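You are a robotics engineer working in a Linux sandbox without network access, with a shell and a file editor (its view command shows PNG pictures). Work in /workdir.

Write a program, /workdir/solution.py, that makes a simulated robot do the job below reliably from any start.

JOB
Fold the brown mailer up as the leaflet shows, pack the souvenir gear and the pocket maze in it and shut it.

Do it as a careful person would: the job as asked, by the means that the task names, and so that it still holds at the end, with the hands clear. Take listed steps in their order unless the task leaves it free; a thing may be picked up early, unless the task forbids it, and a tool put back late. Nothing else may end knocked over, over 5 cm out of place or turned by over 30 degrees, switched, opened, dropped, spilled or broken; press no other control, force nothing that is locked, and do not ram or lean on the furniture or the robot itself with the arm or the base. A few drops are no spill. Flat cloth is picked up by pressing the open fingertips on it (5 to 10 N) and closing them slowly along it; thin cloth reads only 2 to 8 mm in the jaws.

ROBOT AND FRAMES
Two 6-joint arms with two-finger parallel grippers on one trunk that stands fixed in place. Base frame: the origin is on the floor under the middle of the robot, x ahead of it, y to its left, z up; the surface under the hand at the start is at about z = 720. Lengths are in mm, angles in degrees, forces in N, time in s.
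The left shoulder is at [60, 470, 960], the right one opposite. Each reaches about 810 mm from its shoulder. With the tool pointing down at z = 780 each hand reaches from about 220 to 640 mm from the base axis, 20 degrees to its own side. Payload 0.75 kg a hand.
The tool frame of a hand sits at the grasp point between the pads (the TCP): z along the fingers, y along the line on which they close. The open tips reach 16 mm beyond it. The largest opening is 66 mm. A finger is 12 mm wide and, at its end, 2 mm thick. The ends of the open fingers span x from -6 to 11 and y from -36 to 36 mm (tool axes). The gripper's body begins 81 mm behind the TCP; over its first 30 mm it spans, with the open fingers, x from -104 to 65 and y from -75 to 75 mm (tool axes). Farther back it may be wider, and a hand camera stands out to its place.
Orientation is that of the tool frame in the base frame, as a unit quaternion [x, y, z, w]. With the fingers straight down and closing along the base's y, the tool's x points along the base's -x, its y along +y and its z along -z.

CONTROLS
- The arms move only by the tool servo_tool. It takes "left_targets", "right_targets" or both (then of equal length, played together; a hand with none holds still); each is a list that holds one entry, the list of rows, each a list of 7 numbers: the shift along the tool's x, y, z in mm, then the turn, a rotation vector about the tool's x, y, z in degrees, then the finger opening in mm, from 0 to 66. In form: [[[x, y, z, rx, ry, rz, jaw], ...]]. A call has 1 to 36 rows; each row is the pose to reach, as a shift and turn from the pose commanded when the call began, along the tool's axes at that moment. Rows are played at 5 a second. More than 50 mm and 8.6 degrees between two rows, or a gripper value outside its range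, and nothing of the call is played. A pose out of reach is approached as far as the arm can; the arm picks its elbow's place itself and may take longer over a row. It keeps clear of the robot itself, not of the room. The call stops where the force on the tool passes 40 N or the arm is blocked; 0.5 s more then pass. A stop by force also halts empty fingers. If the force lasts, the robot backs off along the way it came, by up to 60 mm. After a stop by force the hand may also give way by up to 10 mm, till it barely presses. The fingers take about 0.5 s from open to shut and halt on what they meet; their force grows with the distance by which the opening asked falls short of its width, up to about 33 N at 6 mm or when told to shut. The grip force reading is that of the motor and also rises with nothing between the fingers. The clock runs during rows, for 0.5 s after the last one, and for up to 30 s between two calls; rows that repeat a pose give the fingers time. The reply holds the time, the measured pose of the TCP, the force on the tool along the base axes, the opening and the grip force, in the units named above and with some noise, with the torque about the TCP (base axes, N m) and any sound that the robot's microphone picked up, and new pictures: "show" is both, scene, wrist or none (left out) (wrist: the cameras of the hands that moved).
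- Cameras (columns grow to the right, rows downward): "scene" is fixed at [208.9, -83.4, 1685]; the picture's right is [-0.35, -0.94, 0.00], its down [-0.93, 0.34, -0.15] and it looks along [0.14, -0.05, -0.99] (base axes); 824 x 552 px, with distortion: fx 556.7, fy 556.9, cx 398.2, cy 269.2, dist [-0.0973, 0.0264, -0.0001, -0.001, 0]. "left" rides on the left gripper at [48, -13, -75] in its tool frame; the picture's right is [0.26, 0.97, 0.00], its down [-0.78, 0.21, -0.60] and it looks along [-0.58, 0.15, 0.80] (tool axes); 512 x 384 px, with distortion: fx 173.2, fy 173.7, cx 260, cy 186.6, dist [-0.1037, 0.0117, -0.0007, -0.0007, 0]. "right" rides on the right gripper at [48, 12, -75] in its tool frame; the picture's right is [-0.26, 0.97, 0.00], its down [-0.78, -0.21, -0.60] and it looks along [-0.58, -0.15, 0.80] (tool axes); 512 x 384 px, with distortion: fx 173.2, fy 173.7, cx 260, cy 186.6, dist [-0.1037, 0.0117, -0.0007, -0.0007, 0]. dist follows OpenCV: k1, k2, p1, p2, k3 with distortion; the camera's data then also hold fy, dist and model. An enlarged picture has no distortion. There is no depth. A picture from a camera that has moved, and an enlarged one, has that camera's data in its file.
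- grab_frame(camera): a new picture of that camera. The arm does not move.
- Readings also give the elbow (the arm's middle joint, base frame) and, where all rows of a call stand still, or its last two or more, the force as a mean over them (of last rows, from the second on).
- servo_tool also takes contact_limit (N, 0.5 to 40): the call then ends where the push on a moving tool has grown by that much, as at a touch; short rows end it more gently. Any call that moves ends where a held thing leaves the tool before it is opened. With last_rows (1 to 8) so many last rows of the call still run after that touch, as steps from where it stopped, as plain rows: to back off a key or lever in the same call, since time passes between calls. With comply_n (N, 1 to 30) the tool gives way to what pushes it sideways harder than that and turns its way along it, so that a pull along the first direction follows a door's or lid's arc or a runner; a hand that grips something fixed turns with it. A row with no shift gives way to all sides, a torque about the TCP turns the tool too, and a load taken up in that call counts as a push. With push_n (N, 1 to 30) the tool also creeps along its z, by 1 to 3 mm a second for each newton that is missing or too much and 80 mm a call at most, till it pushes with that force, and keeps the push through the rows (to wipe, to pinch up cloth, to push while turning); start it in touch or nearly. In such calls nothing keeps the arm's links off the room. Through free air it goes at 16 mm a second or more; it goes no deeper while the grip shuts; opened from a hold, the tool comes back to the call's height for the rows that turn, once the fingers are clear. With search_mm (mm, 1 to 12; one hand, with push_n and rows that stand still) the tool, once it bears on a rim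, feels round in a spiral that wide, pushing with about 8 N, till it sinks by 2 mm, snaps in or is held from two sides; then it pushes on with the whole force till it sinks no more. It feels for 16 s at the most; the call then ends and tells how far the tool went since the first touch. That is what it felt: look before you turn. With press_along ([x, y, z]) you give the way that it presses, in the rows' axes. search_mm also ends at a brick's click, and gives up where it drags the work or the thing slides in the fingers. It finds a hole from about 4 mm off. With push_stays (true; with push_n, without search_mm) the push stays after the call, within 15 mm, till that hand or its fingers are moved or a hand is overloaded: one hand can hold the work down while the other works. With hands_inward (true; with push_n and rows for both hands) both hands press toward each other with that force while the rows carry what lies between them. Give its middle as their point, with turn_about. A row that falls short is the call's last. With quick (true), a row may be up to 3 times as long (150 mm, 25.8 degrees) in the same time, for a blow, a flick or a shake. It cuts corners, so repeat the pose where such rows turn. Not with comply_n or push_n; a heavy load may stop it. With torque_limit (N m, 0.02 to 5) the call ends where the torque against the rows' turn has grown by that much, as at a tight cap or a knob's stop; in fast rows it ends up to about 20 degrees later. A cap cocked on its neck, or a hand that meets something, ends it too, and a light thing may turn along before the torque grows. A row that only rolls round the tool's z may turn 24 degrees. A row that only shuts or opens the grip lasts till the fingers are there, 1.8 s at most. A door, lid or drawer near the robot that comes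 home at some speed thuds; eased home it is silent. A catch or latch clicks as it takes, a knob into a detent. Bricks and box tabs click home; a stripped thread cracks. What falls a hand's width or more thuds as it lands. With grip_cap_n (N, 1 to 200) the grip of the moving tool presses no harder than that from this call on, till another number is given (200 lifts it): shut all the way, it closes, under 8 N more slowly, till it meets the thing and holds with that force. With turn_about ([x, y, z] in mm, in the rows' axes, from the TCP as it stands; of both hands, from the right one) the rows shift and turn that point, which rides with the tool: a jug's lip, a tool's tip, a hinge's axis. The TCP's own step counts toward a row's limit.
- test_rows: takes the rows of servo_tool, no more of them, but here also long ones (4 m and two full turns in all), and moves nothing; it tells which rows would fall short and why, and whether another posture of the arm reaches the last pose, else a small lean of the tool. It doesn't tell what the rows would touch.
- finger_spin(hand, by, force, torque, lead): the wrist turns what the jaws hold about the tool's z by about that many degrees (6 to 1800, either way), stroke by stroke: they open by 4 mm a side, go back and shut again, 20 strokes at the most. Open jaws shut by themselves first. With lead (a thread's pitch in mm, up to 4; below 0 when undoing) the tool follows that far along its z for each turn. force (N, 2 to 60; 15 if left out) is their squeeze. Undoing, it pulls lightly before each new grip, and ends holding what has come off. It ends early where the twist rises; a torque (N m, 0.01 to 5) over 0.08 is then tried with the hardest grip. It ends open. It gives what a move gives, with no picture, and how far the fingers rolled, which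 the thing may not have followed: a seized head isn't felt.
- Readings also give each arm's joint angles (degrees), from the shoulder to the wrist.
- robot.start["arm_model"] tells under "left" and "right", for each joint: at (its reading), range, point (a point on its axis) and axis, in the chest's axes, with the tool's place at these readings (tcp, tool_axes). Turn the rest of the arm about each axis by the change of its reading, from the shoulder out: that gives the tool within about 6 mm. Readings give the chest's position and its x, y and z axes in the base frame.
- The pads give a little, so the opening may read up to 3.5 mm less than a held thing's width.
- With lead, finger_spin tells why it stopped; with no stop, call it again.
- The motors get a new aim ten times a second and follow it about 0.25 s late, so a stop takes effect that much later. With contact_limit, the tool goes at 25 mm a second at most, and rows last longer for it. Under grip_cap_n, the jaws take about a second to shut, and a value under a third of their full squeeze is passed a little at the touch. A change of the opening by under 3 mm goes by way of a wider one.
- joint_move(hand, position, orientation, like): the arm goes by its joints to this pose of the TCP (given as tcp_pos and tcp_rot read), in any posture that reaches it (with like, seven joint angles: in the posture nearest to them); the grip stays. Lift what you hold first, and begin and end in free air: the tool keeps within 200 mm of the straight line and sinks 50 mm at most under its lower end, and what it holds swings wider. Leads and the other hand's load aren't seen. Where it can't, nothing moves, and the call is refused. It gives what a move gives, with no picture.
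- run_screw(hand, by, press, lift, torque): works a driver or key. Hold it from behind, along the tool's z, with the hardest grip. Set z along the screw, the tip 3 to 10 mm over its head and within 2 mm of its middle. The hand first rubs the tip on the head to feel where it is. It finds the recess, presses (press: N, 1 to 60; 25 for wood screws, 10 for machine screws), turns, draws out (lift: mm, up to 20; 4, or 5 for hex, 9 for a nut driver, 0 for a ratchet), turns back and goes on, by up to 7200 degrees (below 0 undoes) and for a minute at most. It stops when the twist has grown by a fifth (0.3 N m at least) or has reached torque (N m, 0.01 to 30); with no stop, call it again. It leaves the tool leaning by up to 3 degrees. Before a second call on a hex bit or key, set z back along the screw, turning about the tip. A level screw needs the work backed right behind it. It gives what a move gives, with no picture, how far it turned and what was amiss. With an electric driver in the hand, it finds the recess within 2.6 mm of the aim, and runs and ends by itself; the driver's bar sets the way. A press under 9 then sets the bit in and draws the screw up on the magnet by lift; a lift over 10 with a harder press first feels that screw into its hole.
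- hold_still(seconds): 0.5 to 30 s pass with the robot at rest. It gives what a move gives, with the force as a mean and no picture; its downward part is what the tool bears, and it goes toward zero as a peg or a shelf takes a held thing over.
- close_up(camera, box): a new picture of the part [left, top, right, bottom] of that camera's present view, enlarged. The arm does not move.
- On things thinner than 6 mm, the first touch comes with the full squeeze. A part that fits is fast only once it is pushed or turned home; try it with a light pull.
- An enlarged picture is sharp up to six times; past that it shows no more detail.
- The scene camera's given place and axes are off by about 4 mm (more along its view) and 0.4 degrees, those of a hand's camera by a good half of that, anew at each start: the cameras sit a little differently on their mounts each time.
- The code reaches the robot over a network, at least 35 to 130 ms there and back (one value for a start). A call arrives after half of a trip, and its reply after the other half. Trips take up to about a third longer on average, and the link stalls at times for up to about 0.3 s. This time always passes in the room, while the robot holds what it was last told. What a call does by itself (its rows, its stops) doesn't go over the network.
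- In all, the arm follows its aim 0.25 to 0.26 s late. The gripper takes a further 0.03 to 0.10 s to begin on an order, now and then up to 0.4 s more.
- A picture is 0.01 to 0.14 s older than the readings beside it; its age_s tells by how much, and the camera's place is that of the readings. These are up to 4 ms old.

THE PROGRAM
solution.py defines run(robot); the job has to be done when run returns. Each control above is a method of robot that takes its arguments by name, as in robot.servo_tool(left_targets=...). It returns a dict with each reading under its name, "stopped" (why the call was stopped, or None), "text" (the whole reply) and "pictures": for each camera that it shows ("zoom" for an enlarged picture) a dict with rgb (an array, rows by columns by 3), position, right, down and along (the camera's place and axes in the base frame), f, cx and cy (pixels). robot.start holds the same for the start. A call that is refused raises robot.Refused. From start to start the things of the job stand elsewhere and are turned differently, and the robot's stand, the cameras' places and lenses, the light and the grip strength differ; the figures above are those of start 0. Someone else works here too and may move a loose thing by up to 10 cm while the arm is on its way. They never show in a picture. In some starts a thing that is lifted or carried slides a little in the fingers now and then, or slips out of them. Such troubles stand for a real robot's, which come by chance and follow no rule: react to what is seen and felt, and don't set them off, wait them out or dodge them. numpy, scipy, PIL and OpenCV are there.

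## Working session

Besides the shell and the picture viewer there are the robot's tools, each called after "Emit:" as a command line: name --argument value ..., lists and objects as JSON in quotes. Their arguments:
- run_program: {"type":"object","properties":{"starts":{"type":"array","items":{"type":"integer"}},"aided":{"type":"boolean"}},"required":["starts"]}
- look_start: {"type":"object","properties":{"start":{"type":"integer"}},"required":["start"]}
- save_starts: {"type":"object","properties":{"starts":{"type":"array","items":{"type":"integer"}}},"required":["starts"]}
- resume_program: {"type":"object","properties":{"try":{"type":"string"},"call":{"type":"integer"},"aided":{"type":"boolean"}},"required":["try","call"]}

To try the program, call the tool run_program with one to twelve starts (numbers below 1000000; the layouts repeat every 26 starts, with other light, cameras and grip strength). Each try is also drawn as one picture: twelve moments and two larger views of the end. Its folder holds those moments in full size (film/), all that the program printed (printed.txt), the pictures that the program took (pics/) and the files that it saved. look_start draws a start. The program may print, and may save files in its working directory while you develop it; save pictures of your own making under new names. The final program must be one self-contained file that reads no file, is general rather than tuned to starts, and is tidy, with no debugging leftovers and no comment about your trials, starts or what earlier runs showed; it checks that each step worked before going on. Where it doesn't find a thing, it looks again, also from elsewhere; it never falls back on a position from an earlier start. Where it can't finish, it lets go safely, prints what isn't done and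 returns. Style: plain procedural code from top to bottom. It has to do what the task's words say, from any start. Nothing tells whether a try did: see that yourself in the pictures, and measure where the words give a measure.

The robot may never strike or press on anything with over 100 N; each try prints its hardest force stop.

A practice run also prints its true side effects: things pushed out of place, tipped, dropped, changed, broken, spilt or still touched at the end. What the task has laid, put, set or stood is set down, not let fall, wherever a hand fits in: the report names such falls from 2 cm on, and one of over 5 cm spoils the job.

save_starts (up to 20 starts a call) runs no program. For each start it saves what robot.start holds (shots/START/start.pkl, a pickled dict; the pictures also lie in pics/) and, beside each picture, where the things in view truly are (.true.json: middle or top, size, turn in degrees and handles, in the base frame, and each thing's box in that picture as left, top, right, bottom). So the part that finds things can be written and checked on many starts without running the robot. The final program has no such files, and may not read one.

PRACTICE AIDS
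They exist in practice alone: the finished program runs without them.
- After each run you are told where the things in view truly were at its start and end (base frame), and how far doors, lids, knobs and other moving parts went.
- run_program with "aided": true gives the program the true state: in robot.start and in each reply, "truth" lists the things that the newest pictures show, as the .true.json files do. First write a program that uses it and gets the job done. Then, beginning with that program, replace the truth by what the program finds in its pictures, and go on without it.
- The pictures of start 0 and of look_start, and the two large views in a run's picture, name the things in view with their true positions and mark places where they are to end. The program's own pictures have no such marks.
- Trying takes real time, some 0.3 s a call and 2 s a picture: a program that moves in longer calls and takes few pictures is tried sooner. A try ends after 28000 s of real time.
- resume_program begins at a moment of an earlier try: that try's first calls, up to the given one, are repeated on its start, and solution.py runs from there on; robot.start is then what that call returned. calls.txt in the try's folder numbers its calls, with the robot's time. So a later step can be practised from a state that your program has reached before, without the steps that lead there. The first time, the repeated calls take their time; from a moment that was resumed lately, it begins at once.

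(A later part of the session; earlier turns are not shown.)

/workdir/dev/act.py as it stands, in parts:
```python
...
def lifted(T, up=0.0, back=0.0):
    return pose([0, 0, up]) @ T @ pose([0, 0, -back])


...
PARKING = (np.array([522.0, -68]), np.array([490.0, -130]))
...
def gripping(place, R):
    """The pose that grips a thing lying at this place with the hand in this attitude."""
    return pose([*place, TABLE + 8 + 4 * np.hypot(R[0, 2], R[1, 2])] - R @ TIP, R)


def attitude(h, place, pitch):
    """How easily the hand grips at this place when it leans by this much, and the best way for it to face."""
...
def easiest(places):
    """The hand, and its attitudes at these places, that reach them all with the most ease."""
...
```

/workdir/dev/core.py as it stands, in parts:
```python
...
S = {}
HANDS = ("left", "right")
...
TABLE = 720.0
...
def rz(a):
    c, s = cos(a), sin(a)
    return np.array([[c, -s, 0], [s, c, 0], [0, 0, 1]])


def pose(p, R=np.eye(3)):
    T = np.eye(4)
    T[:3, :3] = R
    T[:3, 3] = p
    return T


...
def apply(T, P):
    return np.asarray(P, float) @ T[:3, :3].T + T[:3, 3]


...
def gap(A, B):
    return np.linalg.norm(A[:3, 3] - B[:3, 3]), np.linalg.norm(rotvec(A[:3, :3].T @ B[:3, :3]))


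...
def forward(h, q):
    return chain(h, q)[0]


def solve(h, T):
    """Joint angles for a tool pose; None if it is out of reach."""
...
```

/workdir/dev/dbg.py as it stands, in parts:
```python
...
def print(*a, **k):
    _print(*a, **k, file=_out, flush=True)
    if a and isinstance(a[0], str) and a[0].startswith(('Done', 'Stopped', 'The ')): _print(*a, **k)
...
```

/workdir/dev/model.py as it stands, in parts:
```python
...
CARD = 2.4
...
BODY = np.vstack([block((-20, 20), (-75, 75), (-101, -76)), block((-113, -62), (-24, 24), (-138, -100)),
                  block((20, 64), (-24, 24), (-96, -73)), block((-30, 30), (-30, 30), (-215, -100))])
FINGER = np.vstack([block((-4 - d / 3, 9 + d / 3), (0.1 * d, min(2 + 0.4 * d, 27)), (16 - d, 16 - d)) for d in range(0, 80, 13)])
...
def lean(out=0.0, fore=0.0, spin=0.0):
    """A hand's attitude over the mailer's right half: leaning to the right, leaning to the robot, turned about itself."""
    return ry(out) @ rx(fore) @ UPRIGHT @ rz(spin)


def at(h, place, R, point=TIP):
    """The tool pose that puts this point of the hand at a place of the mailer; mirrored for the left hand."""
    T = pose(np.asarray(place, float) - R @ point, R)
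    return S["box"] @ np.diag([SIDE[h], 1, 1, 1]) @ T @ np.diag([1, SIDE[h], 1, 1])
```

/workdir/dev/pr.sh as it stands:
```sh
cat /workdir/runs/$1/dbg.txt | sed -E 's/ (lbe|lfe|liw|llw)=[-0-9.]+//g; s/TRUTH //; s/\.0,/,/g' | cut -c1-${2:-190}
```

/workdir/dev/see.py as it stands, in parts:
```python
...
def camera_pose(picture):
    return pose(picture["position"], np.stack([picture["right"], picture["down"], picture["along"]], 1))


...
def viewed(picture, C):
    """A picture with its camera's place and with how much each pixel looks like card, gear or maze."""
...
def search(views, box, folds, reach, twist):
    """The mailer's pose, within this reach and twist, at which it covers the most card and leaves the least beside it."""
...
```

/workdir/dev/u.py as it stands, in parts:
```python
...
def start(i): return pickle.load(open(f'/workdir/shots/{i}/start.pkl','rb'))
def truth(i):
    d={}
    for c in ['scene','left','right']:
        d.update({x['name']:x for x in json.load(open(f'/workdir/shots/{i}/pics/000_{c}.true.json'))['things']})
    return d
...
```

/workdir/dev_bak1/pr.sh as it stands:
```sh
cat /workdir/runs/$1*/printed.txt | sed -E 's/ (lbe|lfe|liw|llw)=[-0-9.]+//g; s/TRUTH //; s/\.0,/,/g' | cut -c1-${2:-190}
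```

View /workdir/pics/a.png

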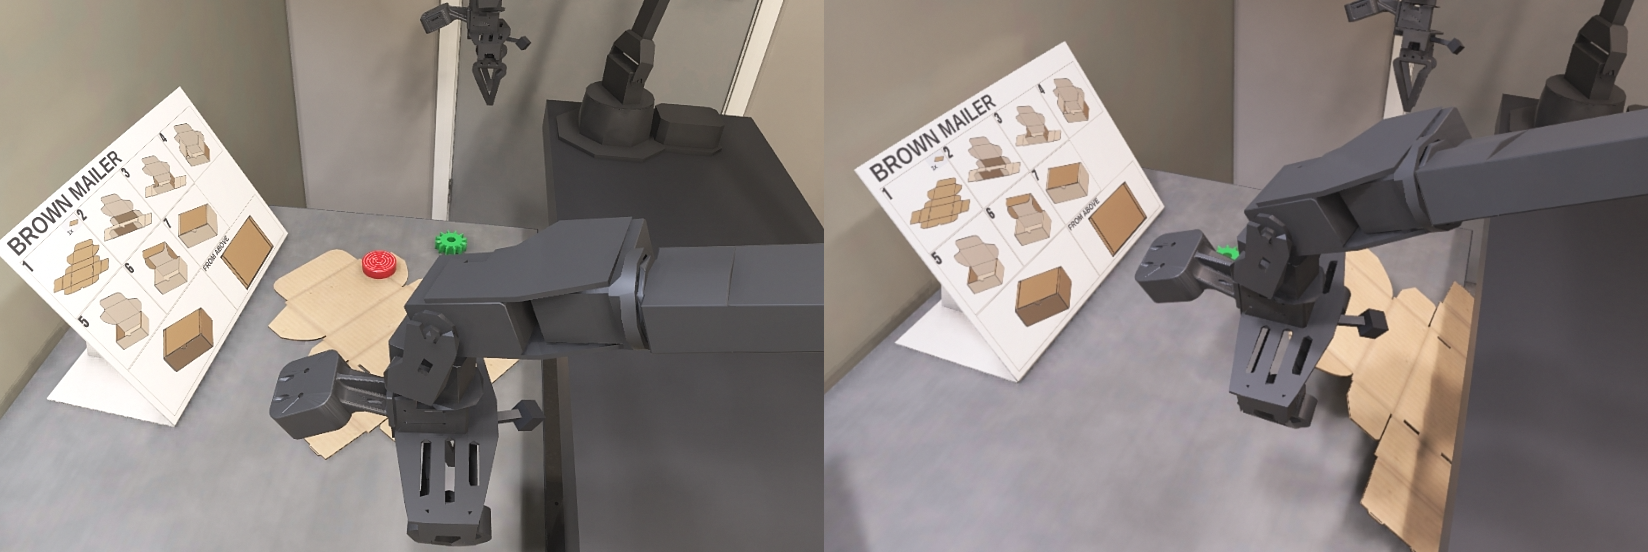

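```bash
cd /workdir/dev; cat > t13.py <<'EOF'
from ov import *
import u
np.set_printoptions(precision=0)
for i in range(26):
    s=u.start(i); t=u.truth(i); P=s['pictures']; m=t['brown mailer']
    true=pose([*m['centre'][:2],TABLE],rz(m['yaw']))
    out=[]
    for cams in (['left'],['left','right']):
        b=search([viewed(P[c],camera_pose(P[c])) for c in cams],pose([340,60,TABLE],rz(-90)),{},204,72)
        out.append('%3.0f/%2.0f'%gap(b,true))
    g=lambda k: np.array(t[k]['centre'][:2]) if k in t else None
    print(i,np.array(P['scene']['position']),np.array(s['left_tcp_pos']),np.array(s['right_tcp_pos']),np.array(m['centre'][:2]),m['yaw'],g('souvenir gear'),g('pocket maze'),out)
EOF
python3 t13.py; grep -h "robot's body" ../runs/0*/printed.txt ../runs/064*/dbg.txt | cut -c1-150 | awk '{print $1,$2,$3,$4}' | sort | uniq -c | sort -rn | head
```

```text
0 [ 209.  -83. 1685.] [354.  17. 993.] [ 369. -315. 1014.] [318. -67.] -59.0 [ 303. -281.] [ 506. -253.] [' 17/ 1', ' 11/ 1']
1 [  77. -605. 1731.] [468. 321. 956.] [ 383. -631.  952.] [388. 223.] -64.0 [458. -71.] [569.  41.] [' 17/ 1', ' 17/ 1']
2 [ 157.  785. 1434.] [ 329.  131. 1024.] [ 326. -137. 1020.] [335.  81.] -109.0 [ 293. -111.] [ 559. -127.] ['  3/ 3', '  6/ 0']
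3 [ -92. -484. 1785.] [421. 288. 970.] [ 337. -108. 1029.] [299. 157.] -68.0 [ 404. -101.] [526. -84.] [' 15/ 3', ' 21/ 3']
4 [  47. -733. 1824.] [ 286.   44. 1040.] [ 353. -274.  984.] [325. -11.] -58.0 [ 286. -186.] [ 531. -117.] ['  4/ 3', '  7/ 2']
5 [ 236.  691. 1320.] [ 352.   36. 1025.] [ 383. -325.  963.] [289.  23.] -113.0 [ 323. -282.] [ 437. -141.] [' 11/ 6', ' 11/ 6']
6 [-272. 1036. 1884.] [415.  48. 951.] [ 372. -392. 1028.] [307. -39.] -83.0 [ 231. -217.] [ 491. -206.] [' 28/ 1', ' 22/ 1']
7 [  78.  900. 1720.] [373. 189. 974.] [ 280.  -78. 1049.] [388. 144.] -90.0 [ 359. -144.] [507. -49.] ['  9/ 0', ' 11/ 0']
8 [ 237.  715. 1368.] [ 338.  108. 1028.] [ 387. -157.  962.] [320.  51.] -80.0 [ 447. -124.] [601. -73.] [' 32/ 0', ' 29/ 2']
9 [  14. -358. 1531.] [ 333.  122. 1042.] [ 379. -176.  970.] [362.  40.] -124.0 [ 364. -175.] [ 524. -168.] [' 16/ 4', '  8/ 4']
10 [ 148. -376. 1607.] [379. 176. 972.] [ 404. -106.  967.] [402. 178.] -55.0 [487. -99.] [ 591. -236.] ['  8/ 3', ' 18/ 4']
11 [  70. -269. 1589.] [ 364.  206. 1040.] [ 334. -118. 1000.] [365. 141.] -97.0 [ 373. -141.] [ 608. -125.] [' 31/ 1', ' 12/ 0']
12 [  51. -449. 1564.] [416.  44. 947.] [ 411. -336. 1044.] [352.  -6.] -56.0 [ 374. -241.] [ 529. -222.] ['  0/ 1', ' 34/ 2']
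13 [ 283.  759. 1377.] [373. 188. 988.] [ 381. -172.  991.] [369. 113.] -69.0 [ 355. -179.] [ 478. -153.] ['  4/ 2', ' 11/ 1']
14 [ 197.  691. 1511.] [382. 169. 974.] [ 388. -154.  972.] [366. 133.] -96.0 [ 350. -147.] [ 614. -109.] [' 17/ 2', ' 12/ 1']
15 [ 146.  676. 1404.] [ 319.  156. 1022.] [ 326. -138. 1032.] [349. 135.] -60.0 [ 346. -194.] [ 560. -167.] [' 11/ 0', '  9/ 1']
16 [  78.  788. 1346.] [ 345.  237. 1042.] [350. -52. 990.] [320. 151.] -67.0 [257. -81.] [543. -23.] ['  7/ 3', ' 13/ 3']
17 [ 192.  764. 1337.] [349.  60. 994.] [ 358. -267. 1050.] [264.  71.] -110.0 [ 220. -204.] [ 354. -204.] [' 14/ 2', ' 20/ 1']
18 [  44.  706. 1379.] [ 364.  206. 1026.] [ 313. -165. 1049.] [353.  89.] -81.0 [ 325. -117.] [ 518. -125.] [' 12/ 3', ' 10/ 1']
19 [ 205.  698. 1466.] [374. 186. 963.] [ 332. -124. 1055.] [348. 142.] -77.0 [ 343. -168.] [ 489. -111.] ['192/13', ' 11/ 1']
20 [   5.  885. 1627.] [378. 179. 960.] [ 361. -212. 1022.] [305.  98.] -91.0 [ 334. -167.] [ 474. -200.] [' 17/ 0', ' 14/ 1']
21 [ 306.  682. 1426.] [ 339.  103. 1035.] [ 374. -186.  992.] [323.  22.] -90.0 [ 393. -141.] [571. -43.] [' 12/ 0', '  5/ 1']
22 [ 301.  628. 1370.] [ 343.   88. 1022.] [ 423. -208.  964.] [360.  27.] -127.0 [ 337. -220.] [ 448. -142.] [' 10/ 4', ' 16/ 1']
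23 [  96.  617. 1288.] [ 346.   76. 1035.] [ 424. -292. 1046.] [297. -27.] -95.0 [ 378. -250.] [ 591. -198.] [' 12/ 4', '  8/ 3']
24 [ 261.  958. 1678.] [ 314.  164. 1053.] [ 281.  -69. 1047.] [385. 130.] -87.0 [ 325. -133.] [ 504. -106.] [' 18/ 1', ' 19/ 2']
25 [ 125.  727. 1469.] [ 369.  198. 1035.] [340. -99. 999.] [336. 153.] -106.0 [ 371. -122.] [258. -39.] [' 25/ 6', ' 19/ 5']
      1 TEXT 69 ["right hand
      1 TEXT 632 ["left hand
      1 TEXT 616 ["left hand
      1 TEXT 596 ["left hand
      1 TEXT 371 ["left hand
      1 TEXT 369 ["left hand
      1 TEXT 209 ["left hand
      1 TEXT 186 ["right hand
      1 TEXT 185 ["right hand
      1 TEXT 184 ["right hand
```

```bash
cd /workdir/dev; grep "robot's body" ../runs/0*/printed.txt ../runs/064*/dbg.txt | sed 's/out of reach, approached as far as the arm can//' | cut -c9-260; grep -c "out of reach" ../runs/06[34]*/printed.txt ../runs/064*/dbg.txt | grep -v ":0"; grep "out of reach" ../runs/064*/dbg.txt | grep -v "robot's body" | cut -c9-260; python3 - <<'EOF'
import u
s=u.start(5); print(s.keys()); print(s['text'][-600:])
EOF
```

```text
040_start23/printed.txt:TEXT 209 ["left hand : row 1 (row 1: the arm would meet the robot's body; short by 11.0 mm and 1.0 degrees)"]
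050_start23/printed.txt:TEXT 369 ["left hand : row 2 (row 2: the arm would meet the robot's body; short by 4.0 mm and 0.0 degrees)"]
050_start23/printed.txt:TEXT 371 ["left hand : row 1 (row 1: the arm would meet the robot's body; short by 15.0 mm and 2.0 degrees)"]
064_start2/dbg.txt:TEXT 596 ["left hand : row 7 (row 7: the arm would meet the robot's body; short by 7.0 mm and 1.0 degrees)"]
064_start21/dbg.txt:TEXT 632 ["left hand : row 7 (row 7: the arm would meet the robot's body; short by 6.0 mm and 1.0 degrees)"]
064_start4/dbg.txt:TEXT 616 ["left hand : row 6 (row 6: the arm would meet the robot's body; short by 4.0 mm and 1.0 degrees)"]
064_start5/dbg.txt:TEXT 184 ["right hand : row 2 (row 2: the arm would meet the robot's body; short by 24.0 mm and 0.0 degrees)"]
064_start5/dbg.txt:TEXT 185 ["right hand : row 1 (row 1: the arm would meet the robot's body; short by 5.0 mm and 0.0 degrees)"]
064_start5/dbg.txt:TEXT 186 ["right hand : row 1 (row 1: the arm would meet the robot's body; short by 43.0 mm and 5.0 degrees)"]
064_start6/dbg.txt:TEXT 69 ["right hand : row 2 (row 2: the arm would meet the robot's body; short by 3.0 mm and 1.0 degrees)"]
../runs/064_start2/dbg.txt:1
../runs/064_start21/dbg.txt:1
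../runs/064_start4/dbg.txt:1
../runs/064_start5/dbg.txt:3
../runs/064_start6/dbg.txt:1
dict_keys(['stopped', 'text', 'time', 'left_tcp_pos', 'left_tcp_rot', 'left_contact_force', 'left_moment', 'left_grip_width', 'left_grip_force', 'left_joint angles', 'left_elbow', 'right_tcp_pos', 'right_tcp_rot', 'right_contact_force', 'right_moment', 'right_grip_width', 'right_grip_force', 'right_joint angles', 'right_elbow', 'chest position', 'chest axes', 'pictures', 'arm_model'])
_contact_force: [-0.6, -1.4, 0.6]
left_moment: [0.03, -0.04, 0.02]
left_grip_width: 66.1
left_grip_force: 0.0
left_joint angles: [56.0, 38.7, 0.0, 38.3, 0.0, 104.0, 55.9]
left_elbow: [190.8, 275.9, 1157.7]
right_tcp_pos: [383.3, -325.1, 963.2]
right_tcp_rot: [-0.001, 1.0, -0.002, -0.004]
right_contact_force: [0.2, 0.0, -0.4]
right_moment: [0.0, 0.0, -0.01]
right_grip_width: 66.4
right_grip_force: 0.1
right_joint angles: [24.1, 2.3, 0.0, 106.0, 0.0, 72.2, 23.9]
right_elbow: [124.0, -438.6, 1253.3]
chest position: [0.0, -0.1, 960.1]
chest axes: [[1.0, 0.0, 0.0], [0.0, 1.0, 0.0], [0.0, 0.0, 1.0]]
```

```bash
cd /workdir/dev; cat plan.py | head -50
```

```text
import os
D=os.path.dirname(os.path.abspath(__file__))
exec(open(D+'/core.py').read()); exec(open(D+'/model.py').read())
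from scipy.spatial import cKDTree
np.set_printoptions(precision=1,suppress=True,linewidth=200)
def boxpts(x0,x1,y0,y1,z0,z1,st=6):
    g=np.stack(np.meshgrid(*[np.linspace(a,b,max(2,int((b-a)/st)+2)) for a,b in((x0,x1),(y0,y1),(z0,z1))],indexing='ij'),-1)
    m=np.ones(g.shape[:3],bool); m[1:-1,1:-1,1:-1]=False
    return g[m]
def finger(jaw):
    P=[]
    for z in np.r_[np.arange(16,-20,-2.),np.arange(-20,-77,-4.)]:
        d=16-z; yi=jaw/2+0.095*d; yo=jaw/2+np.interp(d,[0,46,68,92],[2,20.5,27,27])
        x0=np.interp(d,[0,70,76,92],[-3.5,-26,-18,-18]); x1=np.interp(d,[0,66,76,92],[8.5,30,18,18])
        p=boxpts(x0,x1,yi,yo,z,z,4); P+= [p,p*[1,-1,1]]
    return np.unique(np.vstack(P).round(2),axis=0)
PBODY={'rail':boxpts(-20,20,-75,75,-101,-76),'motor':boxpts(-38,22,-22,22,-136,-90),'d405':np.vstack([boxpts(-113,-62,-24,24,-138,-100),boxpts(-62,-38,-24,24,-138,-115)]),
      'cam':np.vstack([boxpts(38,64,-24,24,-96,-73),boxpts(20,40,-16,16,-92,-84)]),'wrist':boxpts(-30,30,-30,30,-215,-136,10)}
_F={}
def cloud(jaw):
    j=int(round(jaw))
    if j not in _F:
        f=finger(j); d=dict(PBODY); d['tip']=f[f[:,2]>4]; d['finger']=f[f[:,2]<=4]; _F[j]=d
    return _F[j]
def armpts(h,q):
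    T,pts,pins=chain(h,q); a,b=pts[2],pts[3]; d=unit(b-a); e=unit(np.cross(d,[0,0,1])); f=np.cross(d,e)
    return np.array([a+(b-a)*t+30*(cos(k)*e+sin(k)*f) for t in np.linspace(0,1.05,22) for k in range(0,360,45)])
DT={}
for n,(_,_,_,o) in PANELS.items():
    im=np.full((900,900),255,np.uint8); cv2.fillPoly(im,[np.round((np.array(o)+450)*16).astype(np.int32)],0,shift=4); DT[n]=cv2.distanceTransform(im,cv2.DIST_L2,5)
ik=solve
def world(h,T,jaw):
    d={k:apply(T,p) for k,p in cloud(jaw).items()}; q=ik(h,T)
    if q is not None: d['arm']=armpts(h,q)
    return d,q
def clear(h,T,jaw,folds,skip=(),other=None):
    """list of (clearance,what)"""
    W,q=world(h,T,jaw); out=[]
    if q is None: return [(-99,'reach')],None
    out+=[((q[2]-28)*1.0,'stretch'),((q[4]-8)*1.5,'q5'),(HIGH[4]-q[4],'q5max'),(165-abs(q[3]),'q4'),(165-abs(q[5]),'q6'),((HIGH[1]-q[1])*2,'q2'),((HIGH[2]-q[2]),'q3')]
    names=list(W); allp=np.vstack([W[k] for k in names]); lab=np.concatenate([[i]*len(W[k]) for i,k in enumerate(names)]); ok=lab!=names.index('tip')
    d=np.where(lab<names.index('tip'),allp[:,2]-720,99); out.append((d.min(),names[lab[d.argmin()]]+'-table'))
    d=np.maximum(allp[:,0]-170,allp[:,2]-852); out.append((d.min(),names[lab[d.argmin()]]+'-platform'))
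    for n in PANELS:
        if n=='floor': continue
        p=apply(inv(S['box']@placed(n,folds)),allp); ij=np.clip(np.round(p[:,:2]+450).astype(int),0,899)
        d=np.hypot(DT[n][ij[:,1],ij[:,0]],np.maximum(np.abs(p[:,2]-1.2)-1.2,0))
        flat=abs(placed(n,folds)[2,2]-1)<1e-3 and placed(n,folds)[2,3]<1
        if flat or any(k in n for k in skip): d=np.where(lab<names.index('tip'),d,99)
        out.append((d.min(),names[lab[d.argmin()]]+'-'+n))
```

```bash
cd /workdir/dev; cat > t13.py <<'EOF'
from ov import *
def plat(T,jaw=66):
    finger = FINGER + [0, jaw / 2, 0]
    P0=np.vstack([BODY, finger, finger * [1, -1, 1]]); P=apply(T,P0); d=np.maximum(P[:,0]-170,P[:,2]-852); i=d.argmin()
    return '%.0f'%d[i],P[i].round(),P0[i].round()
st=pickle.load(open(glob.glob('/workdir/runs/064_start5/state_161.pkl')[0],'rb')); S.update(st)
S['box']=pose([301.7,103.2,720],rz(-95.5))
T=at('right',[68,-34,CARD],lean(45,5))
cmd=lambda h,T: forward(h,solve(h,T)-S['offset'][h])
print(S['offset'])
for E in (lifted(T,25,50),lifted(T,9),T): print(plat(E),plat(cmd('right',E)))
st=pickle.load(open(glob.glob('/workdir/runs/064_start6/state_90.pkl')[0],'rb')); S.update(st)
print(S['offset'])
h,(a,b)=easiest([S['items']['souvenir gear'],PARKING[0]]); T=gripping(S['items']['souvenir gear'],a)
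for E in (lifted(T,15,70),lifted(T,22),T): print(h,plat(E),plat(cmd('right',E)),solve(h,E))
st=pickle.load(open(glob.glob('/workdir/runs/064_start1/state_68.pkl')[0],'rb')); S.update(st)
for h in HANDS:
  for p in (S['items']['pocket maze'],PARKING[1],PARKING[0]):
    print(h,p,[ '%.0f'%attitude(h,p,pitch)[0] for pitch in range(0,65,8)])
EOF
python3 t13.py; for s in 2 4; do sh pr.sh 064_start$s 190 | grep -v "^detour" | tail -22; done
```

```text
{'left': array([ 0.29, -0.26,  0.1 , -0.39,  0.4 , -3.51]), 'right': array([-0.89,  0.05, -0.29,  4.59, -0.25, -0.24])}
('4', array([174., -81., 841.]), array([ 64., -24., -96.])) ('-4', array([166., -76., 846.]), array([ 64., -12., -96.]))
('12', array([182., -46., 790.]), array([ 64., -24., -96.])) ('3', array([173., -16., 820.]), array([ 64.,  24., -96.]))
('12', array([182., -46., 781.]), array([ 64., -24., -96.])) ('3', array([173., -16., 811.]), array([ 64.,  24., -96.]))
{'left': array([-2.31, -0.09, -0.29,  5.88,  0.77,  0.65]), 'right': array([-0.02,  0.24,  0.24, -0.54, -1.04,  3.3 ])}
right ('-5', array([ 165., -229.,  844.]), array([ 22.,  51., -23.])) ('-7', array([ 163., -232.,  844.]), array([ 22.,  51., -23.])) [ 55.34  -1.42 145.18  -0.    20.24   0.  ]
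right ('-17', array([ 149., -210.,  835.]), array([ 20.,  75., -76.])) ('-17', array([ 147., -214.,  835.]), array([ 20.,  75., -76.])) [ 55.34  14.41 142.75   0.     6.83   0.  ]
right ('-23', array([ 147., -213.,  825.]), array([ 20.,  75., -88.])) ('-25', array([ 145., -216.,  825.]), array([ 20.,  75., -88.])) [ 55.34  19.56 142.54   0.     1.91  -0.  ]
left [570.32  43.04] ['-99', '-99', '-99', '3', '8', '11', '10', '10', '8']
left [ 490. -130.] ['-99', '-99', '-99', '-99', '-99', '-99', '-4', '-2', '-5']
left [522. -68.] ['-99', '-99', '-99', '-99', '-6', '1', '4', '2', '1']
right [570.32  43.04] ['-99', '-99', '-99', '-99', '-99', '-4', '0', '-1', '-2']
right [ 490. -130.] ['12', '16', '16', '16', '15', '15', '15', '15', '10']
right [522. -68.] ['-99', '3', '10', '15', '16', '15', '14', '16', '10']
holding r tip [87.7 -3.9 62.7] err [-1.8  1.1  0.7] rot [-0.5  0.3 -0.9] F [ 5.3 -3.1 23.9] w 46.1 0.0
  fit left 0.86 [308.3  52.8] -87.8 moved [-2.6 -1. ] b=89.6 l=19.7
survey [309, 48, 721.0] -87.0 0 bw=91.3 fw=88.1 low=89.5 lwt=87.9 l=18.0 rfe=89.8 riw=96.2 rlw=85.6 row=90.3 rwt=83.1 tf=68.6
lid (np.float64(64.49009586906584), 86) [309, 48, 721.0] -87.0 0 bw=91.3 fw=88.1 lwt=87.9 l=24.1 rfe=90.0 riw=96.2 rlw=85.6 row=90.4 rwt=83.1 tf=70.2
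 l tip [-11.6 -13.6 139.4] err [-0.1  3.   0.6] rot [ 0.6 -0.2 -0. ] F [ 8.3  6.8 -0.3] w 66.3 0.2
lid (np.float64(50.24504793453292), 86) [308, 49, 721.0] -86.0 0 bw=91.3 fw=88.1 lwt=87.9 l=34.2 rfe=89.9 riw=96.2 rlw=88.1 row=90.4 rwt=83.1 tf=70.2
 l tip [-12.4 -29.  132. ] err [-0.8  5.6  4.5] rot [ 0.6 -0.5  0.2] F [ 7.   6.4 -0.3] w 66.3 0.1
lid (np.float64(36.0), 86) [308, 49, 721.0] -86.0 0 bw=91.3 fw=88.1 lwt=87.9 l=50.9 rfe=90.0 riw=96.2 rlw=88.8 row=90.4 rwt=83.1 tf=70.1
 l tip [-10.9 -46.7 114.4] err [0.6 2.8 2.2] rot [ 0.5 -0.4  0.4] F [0.2 3.  6.2] w 66.3 0.3
lid (36, 65, 118) [308, 49, 721.0] -86.0 0 fw=88.1 lwt=87.9 l=55.8 rfe=90.0 riw=96.2 rlw=88.8 row=90.4 rwt=83.1 tf=115.3
 l tip [-11.7 -19.9  92.2] err [-0.2 -2.  -0.6] rot [-0.2 -0.1  0.1] F [ 3.1 -2.5  5.3] w 39.3 0.8
TEXT 596 ["left hand out of reach, approached as far as the arm can: row 7 (row 7: the arm would meet the robot's body; short by 7.0 mm and 1.0 degrees)"]
lid (21, 65, 96) [308, 49, 721.0] -86.0 0 fw=88.1 lwt=87.9 l=61.4 rfe=90.0 riw=96.2 rlw=88.9 row=90.4 rwt=83.1 tf=113.3
 l tip [-11.5 -23.   80.2] err [0.1 7.5 5.9] rot [ 5.7  0.2 -0.3] F [ 3.3 -1.   3.2] w 44.5 1.2
lid (-2, 80) [308, 49, 721.0] -86.0 0 fw=83.2 lwt=87.9 l=91.4 rfe=90.1 riw=96.2 rlw=89.1 row=90.4 rwt=83.1 tf=88.0
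 l tip [-22.4 -47.4  56. ] err [-10.9  13.2  -3.1] rot [5.6 2.2 1.2] F [-10.   -3.8  28.8] w 65.5 0.1
  fit left 0.90 0.80 0.62 [306.9  56.3] -86.5 moved [-3.5 -1.3] l=86.5
survey [308, 50, 721.0] -86.0 0 bw=91.3 fw=83.2 low=89.5 lwt=87.9 l=91.3 rfe=89.4 riw=96.1 rlw=89.0 row=89.6 rwt=83.1 tf=88.1
Done.
end [308, 50, 721.0] -86.0 0 bw=91.3 fw=83.2 low=89.5 lwt=87.9 l=91.3 rfe=89.4 row=89.6 rwt=83.1 tf=88.1
 None None None 
MARK end call 614 t 1245.8
  fit left 0.77 [283.4  54. ] -55.7 moved [-0.3 -4.7] b=88.7 l=15.3
survey [286, 52, 721.0] -55.0 0 bw=91.3 fw=89.3 low=89.6 lwt=81.0 l=13.2 rbe=90.0 rfe=90.0 riw=95.9 rlw=83.6 row=90.4 rwt=83.4 tf=62.8
lid (np.float64(68.21813983587161), 86) [286, 52, 721.0] -55.0 0 bw=91.3 fw=89.3 lwt=81.3 l=20.8 rbe=90.0 rfe=90.0 rlw=82.7 row=90.4 rwt=83.4 tf=70.9
 l tip [-10.9  -9.2 140.2] err [ 0.6  2.2 -0.8] rot [ 0.3 -0.1 -0.1] F [-7.1  4.2  1.3] w 66.0 0.0
lid (np.float64(52.1090699179358), 86) [283, 51, 721.0] -53.0 0 bw=91.3 fw=89.3 lwt=89.7 l=33.3 rbe=89.7 rfe=89.7 rlw=86.7 row=90.2 rwt=94.2 tf=70.8
 l tip [ -9.7 -29.8 130.6] err [1.8 2.7 1.4] rot [ 0.2 -0.3  0.2] F [-7.7  5.1  5. ] w 66.0 0.0
lid (np.float64(36.0), 86) [283, 51, 721.0] -52.0 0 bw=91.3 fw=89.3 lwt=94.2 l=49.9 rbe=89.7 rfe=89.7 rlw=90.2 row=90.2 rwt=94.2 tf=70.8
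 l tip [-11.3 -45.6 112.3] err [0.3 3.9 0.1] rot [ 0.5  0.  -0.6] F [-0.8  2.7  3.7] w 66.0 0.0
lid (36, 65, 118) [282, 51, 721.0] -52.0 0 fw=89.2 lwt=94.2 l=52.2 rbe=89.8 rfe=89.8 riw=86.2 rlw=89.9 row=90.3 rwt=94.2 tf=120.8
 l tip [-12.9 -20.2  92.6] err [-1.4 -2.4 -0.2] rot [ 0.1  0.2 -0.3] F [-6.   0.2  3.3] w 38.9 0.6
TEXT 616 ["left hand out of reach, approached as far as the arm can: row 6 (row 6: the arm would meet the robot's body; short by 4.0 mm and 1.0 degrees)"]
lid (21, 65, 96) [282, 51, 721.0] -52.0 0 fw=89.2 lwt=94.6 l=61.7 rbe=89.8 rfe=89.8 riw=86.2 rlw=89.9 row=90.3 rwt=94.2 tf=124.0
 l tip [-12.  -23.7  79.7] err [-0.5  6.8  5.4] rot [ 5.3  0.1 -0.5] F [-8.1  5.7  5.6] w 40.8 3.2
stopped: 618 stopped in row 8 (left hand): the force on the tool passed its limit at 48 N (the readings are from after the stop); the commanded pose is now the measured one
lid (-2, 80) [281, 50, 721.0] -51.0 0 bw=91.3 fw=89.2 lwt=94.2 l=37.5 rbe=89.9 rfe=90.0 rlw=88.3 row=90.4 rwt=93.3 tf=104.4
 l tip [ -9.5 -13.   91.8] err [-0.1  0.2  0.2] rot [0. 0. 0.] F [-2.7  1.2 -0.3] w 65.9 1.5
  fit left 0.73 0.53 0.69 [279.8  57.2] -49.6 moved [-4.7 -1.2] l=86.2
survey [285, 54, 721.0] -49.0 0 bw=91.3 fw=89.2 low=89.6 lwt=94.2 l=24.4 rbe=89.5 rfe=89.4 rlw=81.4 row=89.5 rwt=93.0 tf=63.2
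Done.
end [285, 54, 721.0] -49.0 0 bw=91.3 low=89.6 lwt=94.2 l=24.4 rlw=81.4 rwt=93.0 tf=63.2
 None None None 
MARK end call 635 t 1282.3
```

```bash
cd /workdir/dev; for s in 2 4 21; do echo == $s; cat ../runs/064_start$s/dbg.txt | sed -E 's/ (lbe|lfe|liw|rbe|rfe|riw|low|row|lwt|rwt|fw)=[-0-9.]+//g; s/TRUTH //; s/\.0,/,/g' | awk '/MARK packed/{p=1} p' | awk '/^lid/{exit} {print}' | grep -v "^survey\|^detour" | cut -c1-130; done
```

```text
== 2
MARK packed call 493 t 976.3
  fit left 0.76 [339.9  45.5] -95.6 moved [-1.   0.1] b=80.5
holding l tip [-90.2  -5.7  58.9] err [-0.7 -0.7 -3.1] rot [-0.8  0.   0.9] F [-2.2 -3.2 19. ] w 45.9 0.0
  fit right 0.76 [340.6  44.7] -93.5 moved [0.7 0.7] b=81.4 l=5.0
turned j2.1 g23.8 F[ 3.6 -5.8  6.9] [341, 40, 721.0] -94.0 0 bw=84.9 llw=14.9 l=2.7 rlw=-4.7 tf=122.5
 r tip [ 50.7  41.7 147.6] err [-1.3 -2.   1.3] rot [-0.4  0.4  0.5] F [ 3.6 -5.8  6.9] w 2.1 23.8
  fit right 0.86 0.71 [341.4  41.8] -92.6 moved [2.8 1. ] b=82.0 l=4.9 t=73.3
  fit right 0.85 [341.7  42.2] -92.5 moved [-0.4  0.3] b=82.0 l=5.0
turned j1.9 g24.2 F[ 9.7 -4.7  3.2] [341, 40, 721.0] -94.0 0 bw=84.8 llw=14.8 rlw=69.9 tf=70.1
 r tip [ 87.8  31.5 128. ] err [-0.1  0.7  2.2] rot [ 0.3 -0.3  0.4] F [ 9.7 -4.7  3.2] w 1.9 24.2
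squeezed [342, 40, 723.0] -94.0 1 llw=14.8 rlw=147.3 tf=69.9
 r tip [ 46.2  57.7 115.9] err [ 0.9  1.6 -2.7] rot [ 0.2 -0.1  0.1] F [ 7.3 -7.4  4. ] w 22.9 0.4
  fit right 0.81 [343.3  44.6] -93.0 moved [-2.5  1.5] b=81.6 l=3.3
  probe right wing 10 125 0.05
  probe right wing 36 121 0.05
  probe right wing 55 67 0.05
  fit right 0.82 [343.5  41.1] -92.7 moved [3.5 0.4] b=81.6
holding r tip [89.6 -3.8 61. ] err [ 0.1  1.2 -1. ] rot [-0.8  0.1 -0.9] F [ 4.7 -4.8 26.3] w 45.8 0.1
  fit left 0.80 [342.9  46.1] -94.3 moved [-4.9 -0.9] b=80.3 l=4.7
turned j1.9 g24.3 F[-5.4 -5.3  2.5] [344, 40, 721.0] -94.0 0 bw=84.2 llw=70.1 rlw=85.5 tf=69.8
 l tip [-85.6  36.1 128.1] err [2.2 1.4 1.5] rot [ 0.4  0.1 -0.6] F [-5.4 -5.3  2.5] w 1.9 24.3
squeezed [345, 40, 723.0] -94.0 1 llw=145.1 rlw=85.5 tf=69.8
 l tip [-46.   62.2 118.1] err [-0.7  2.3 -0.3] rot [-0.3 -0.1  0.8] F [-4.2 -4.1  3.7] w 20.0 1.7
  fit left 0.83 [344.7  43. ] -94.5 moved [2.9 2.1] b=82.3 l=2.5
  probe left wing 10 125 0.05
  probe left wing 36 122 0.03
  probe left wing 55 73 0.02
 None None None 
MARK wings call 559 t 1150.7
  fit left 0.74 [345.6  46.2] -95.6 moved [-3.3  0.6] b=79.6 l=4.0
== 4
MARK packed call 491 t 961.4
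  fit left 0.79 [340.9  46.4] -95.7 moved [-0.7  1. ] b=80.0
holding l tip [-91.4  -4.7  56.3] err [-1.9  0.3 -5.7] rot [-0.4  0.2  0.6] F [ 0.8  2.5 16.7] w 45.8 0.1
  fit right 0.75 [340.9  45.6] -93.6 moved [0.8 0. ] b=79.8 l=5.4
turned j1.7 g33.0 F[ 5.7 -4.3  7. ] [344, 43, 722.0] -92.0 0 bw=83.8 llw=14.7 tf=124.1
 r tip [ 52.1  47.1 147.6] err [ 0.1 -0.1  1.1] rot [-0.2  0.3 -0.1] F [ 5.7 -4.3  7. ] w 1.7 33.0
  fit right 0.76 0.73 [343.1  44.1] -91.4 moved [1.3 2.3] b=80.8 l=4.2 t=75.4
  fit right 0.85 [343.8  45.1] -91.5 moved [-1.   0.7] b=81.6 l=3.2
turned j1.8 g32.7 F[10.3 -3.9  2. ] [349, 46, 722.0] -96.0 0 bw=83.8 llw=14.7 rlw=66.9 tf=70.8
 r tip [ 88.2  34.4 128.3] err [0.4 0.7 1.4] rot [ 0.2 -0.1 -0.1] F [10.3 -3.9  2. ] w 1.8 32.7
squeezed [335, 50, 725.0] -83.0 3 bw=83.8 llw=-11.9 rlw=38.3 tf=70.6
 r tip [ 55.3  80.3 127.1] err [10.  21.4  8.5] rot [-0.1  0.5 -2.8] F [18.5 -1.7 10.2] w 22.6 0.0
  fit right 0.30 0.61 [305.9  53.1] -98.6 moved [ -7. -38.] b=80.1 l=7.2
  probe right wing 10 124 0.78
  fit right 0.72 [305.5  53. ] -96.6 moved [ 0.2 -0.4] b=80.6 l=4.4
turned j0.1 g25.9 F[10.3 -3.4  9.5] [310, 52, 738.0] -95.0 19 bw=83.7 llw=-2.4 rlw=74.7 tf=70.4
 r tip [ 85.4  37.3 132.2] err [-2.4  2.9  5.6] rot [0.4 0.4 0.3] F [10.3 -3.4  9.5] w 0.1 25.9
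squeezed [315, 52, 722.0] -95.0 0 llw=-4.9 l=8.6 rlw=147.2 tf=70.4
 r tip [ 45.8  60.9 114.6] err [ 0.5  1.4 -3.8] rot [-0.4 -0.5 -0.5] F [ 6.  -2.5  4.1] w 23.2 0.7
  fit right 0.86 [317.3  53.3] -95.3 moved [-1.6 11.7] b=85.0 l=6.8
  probe right wing 10 125 0.07
  probe right wing 36 122 0.07
  probe right wing 55 70 0.07
  fit right 0.68 0.71 [320.4  42.2] -94.0 moved [10.7  4.1] b=83.9
holding r tip [ 97.4 -10.7  37.8] err [  7.9  -5.7 -24.2] rot [-1.3 -2.6  0.5] F [ 3.  -1.2  2.8] w 46.1 0.0
  fit left 0.75 [321.9  50. ] -97.1 moved [-7.8  0.9] b=81.0 l=10.4
turned j1.8 g32.8 F[-7.  -4.9  3.5] [340, 37, 722.0] -85.0 0 bw=83.0 llw=60.1 l=8.4 rlw=82.5 tf=70.3
 l tip [-88.5  28.7 124.1] err [-0.7  2.   0.9] rot [ 0.2  0.3 -0.1] F [-7.  -4.9  3.5] w 1.8 32.8
squeezed [315, 35, 721.0] -77.0 0 bw=83.8 llw=29.4 l=11.7 rlw=82.3 tf=70.3
 l tip [-43.9  53.6 115.5] err [ 1.4  1.  -2.3] rot [-0.3 -0.2  0.2] F [-3.5 -6.6  3.6] w 23.4 0.2
  fit left 0.48 0.73 [308.6  40.4] -74.0 moved [ 11.1 -12. ] b=82.4 l=12.1
  probe left wing 10 124 0.33
  probe left wing 36 19 1.00
  probe left wing 55 0 
 None None None 
MARK wings call 578 t 1186.0
  fit left 0.78 [309.1  40.7] -75.0 moved [-0.1  0.5] b=81.4 l=13.5
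== 21
MARK packed call 521 t 1044.2
  fit left 0.80 [334.5  45.7] -97.3 moved [-1.3  0.6] b=80.3
holding l tip [-88.5  -4.8  60.2] err [ 1.   0.2 -1.8] rot [-0.5  0.   0.3] F [-3.3 -2.1 21.4] w 46.1 0.0
  fit right 0.84 [332.8  44.4] -95.7 moved [ 1.5 -1.5] b=78.1 l=6.9
turned j2.4 g24.9 F[ 0.7 -4.7  4.7] [341, 43, 721.0] -96.0 0 bw=83.8 llw=14.7 tf=123.3
 r tip [ 51.2  45.8 145.6] err [-0.8 -3.2 -0.5] rot [-0.4 -0.   0.6] F [ 0.7 -4.7  4.7] w 2.4 24.9
  fit right 0.83 0.76 [334.3  41.8] -94.8 moved [2.5 1.7] b=79.0 l=4.7 t=78.3
  fit right 0.78 [334.6  43.6] -94.7 moved [-1.9  0.2] b=78.3 l=4.4
turned j2.0 g24.4 F[11.1 -4.3  2.3] [341, 42, 722.0] -96.0 0 bw=83.8 llw=14.6 rlw=71.0 tf=70.2
 r tip [ 88.   40.4 128.5] err [0.2 0.7 1.2] rot [ 0.4 -0.1  0.1] F [11.1 -4.3  2.3] w 2.0 24.4
squeezed [342, 42, 723.0] -95.0 1 bw=83.4 llw=14.6 rlw=151.9 tf=70.1
 r tip [ 45.   64.  117.2] err [-0.3 -0.4 -0.8] rot [ 0.1 -0.1  0.1] F [ 7.9 -6.1  3.5] w 22.6 0.3
  fit right 0.78 [339.   42.9] -94.2 moved [0.4 4.4] b=80.0 l=3.4
  probe right wing 10 125 0.10
  probe right wing 36 122 0.07
  probe right wing 55 75 0.05
  fit right 0.74 [337.9  39.3] -93.8 moved [ 3.7 -0.9] b=79.5
holding r tip [87.1 -4.6 60.2] err [-2.4  0.4 -1.8] rot [-0.3  0.1 -0.6] F [ 4.  -2.3 22.8] w 45.9 0.1
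  fit left 0.81 [338.9  44.3] -95.7 moved [-5.1  0.7] b=80.5 l=0.5
turned j2.0 g24.9 F[-7.2 -7.5  3.4] [344, 42, 721.0] -95.0 0 bw=83.3 llw=69.9 l=-2.4 rlw=88.8 tf=70.0
 l tip [-86.9  39.7 129.4] err [0.9 0.4 1. ] rot [ 0.  -0.1 -0.4] F [-7.2 -7.5  3.4] w 2.0 24.9
squeezed [345, 42, 722.0] -95.0 0 bw=83.1 llw=149.8 l=-2.5 rlw=88.7 tf=70.0
 l tip [-46.5  64.1 116.8] err [-1.2  0.3 -1.7] rot [0.2 0.  0.2] F [-4.9 -8.1  4.3] w 22.6 0.6
  fit left 0.85 [341.7  42.9] -95.7 moved [1.1 2.9] b=81.7 l=1.3
  probe left wing 10 125 0.03
  probe left wing 36 122 0.03
  probe left wing 55 75 0.02
 None None None 
MARK wings call 587 t 1217.5
  fit left 0.83 [342.4  45.2] -97.0 moved [-2.3  0.5] b=80.7 l=-0.1
```

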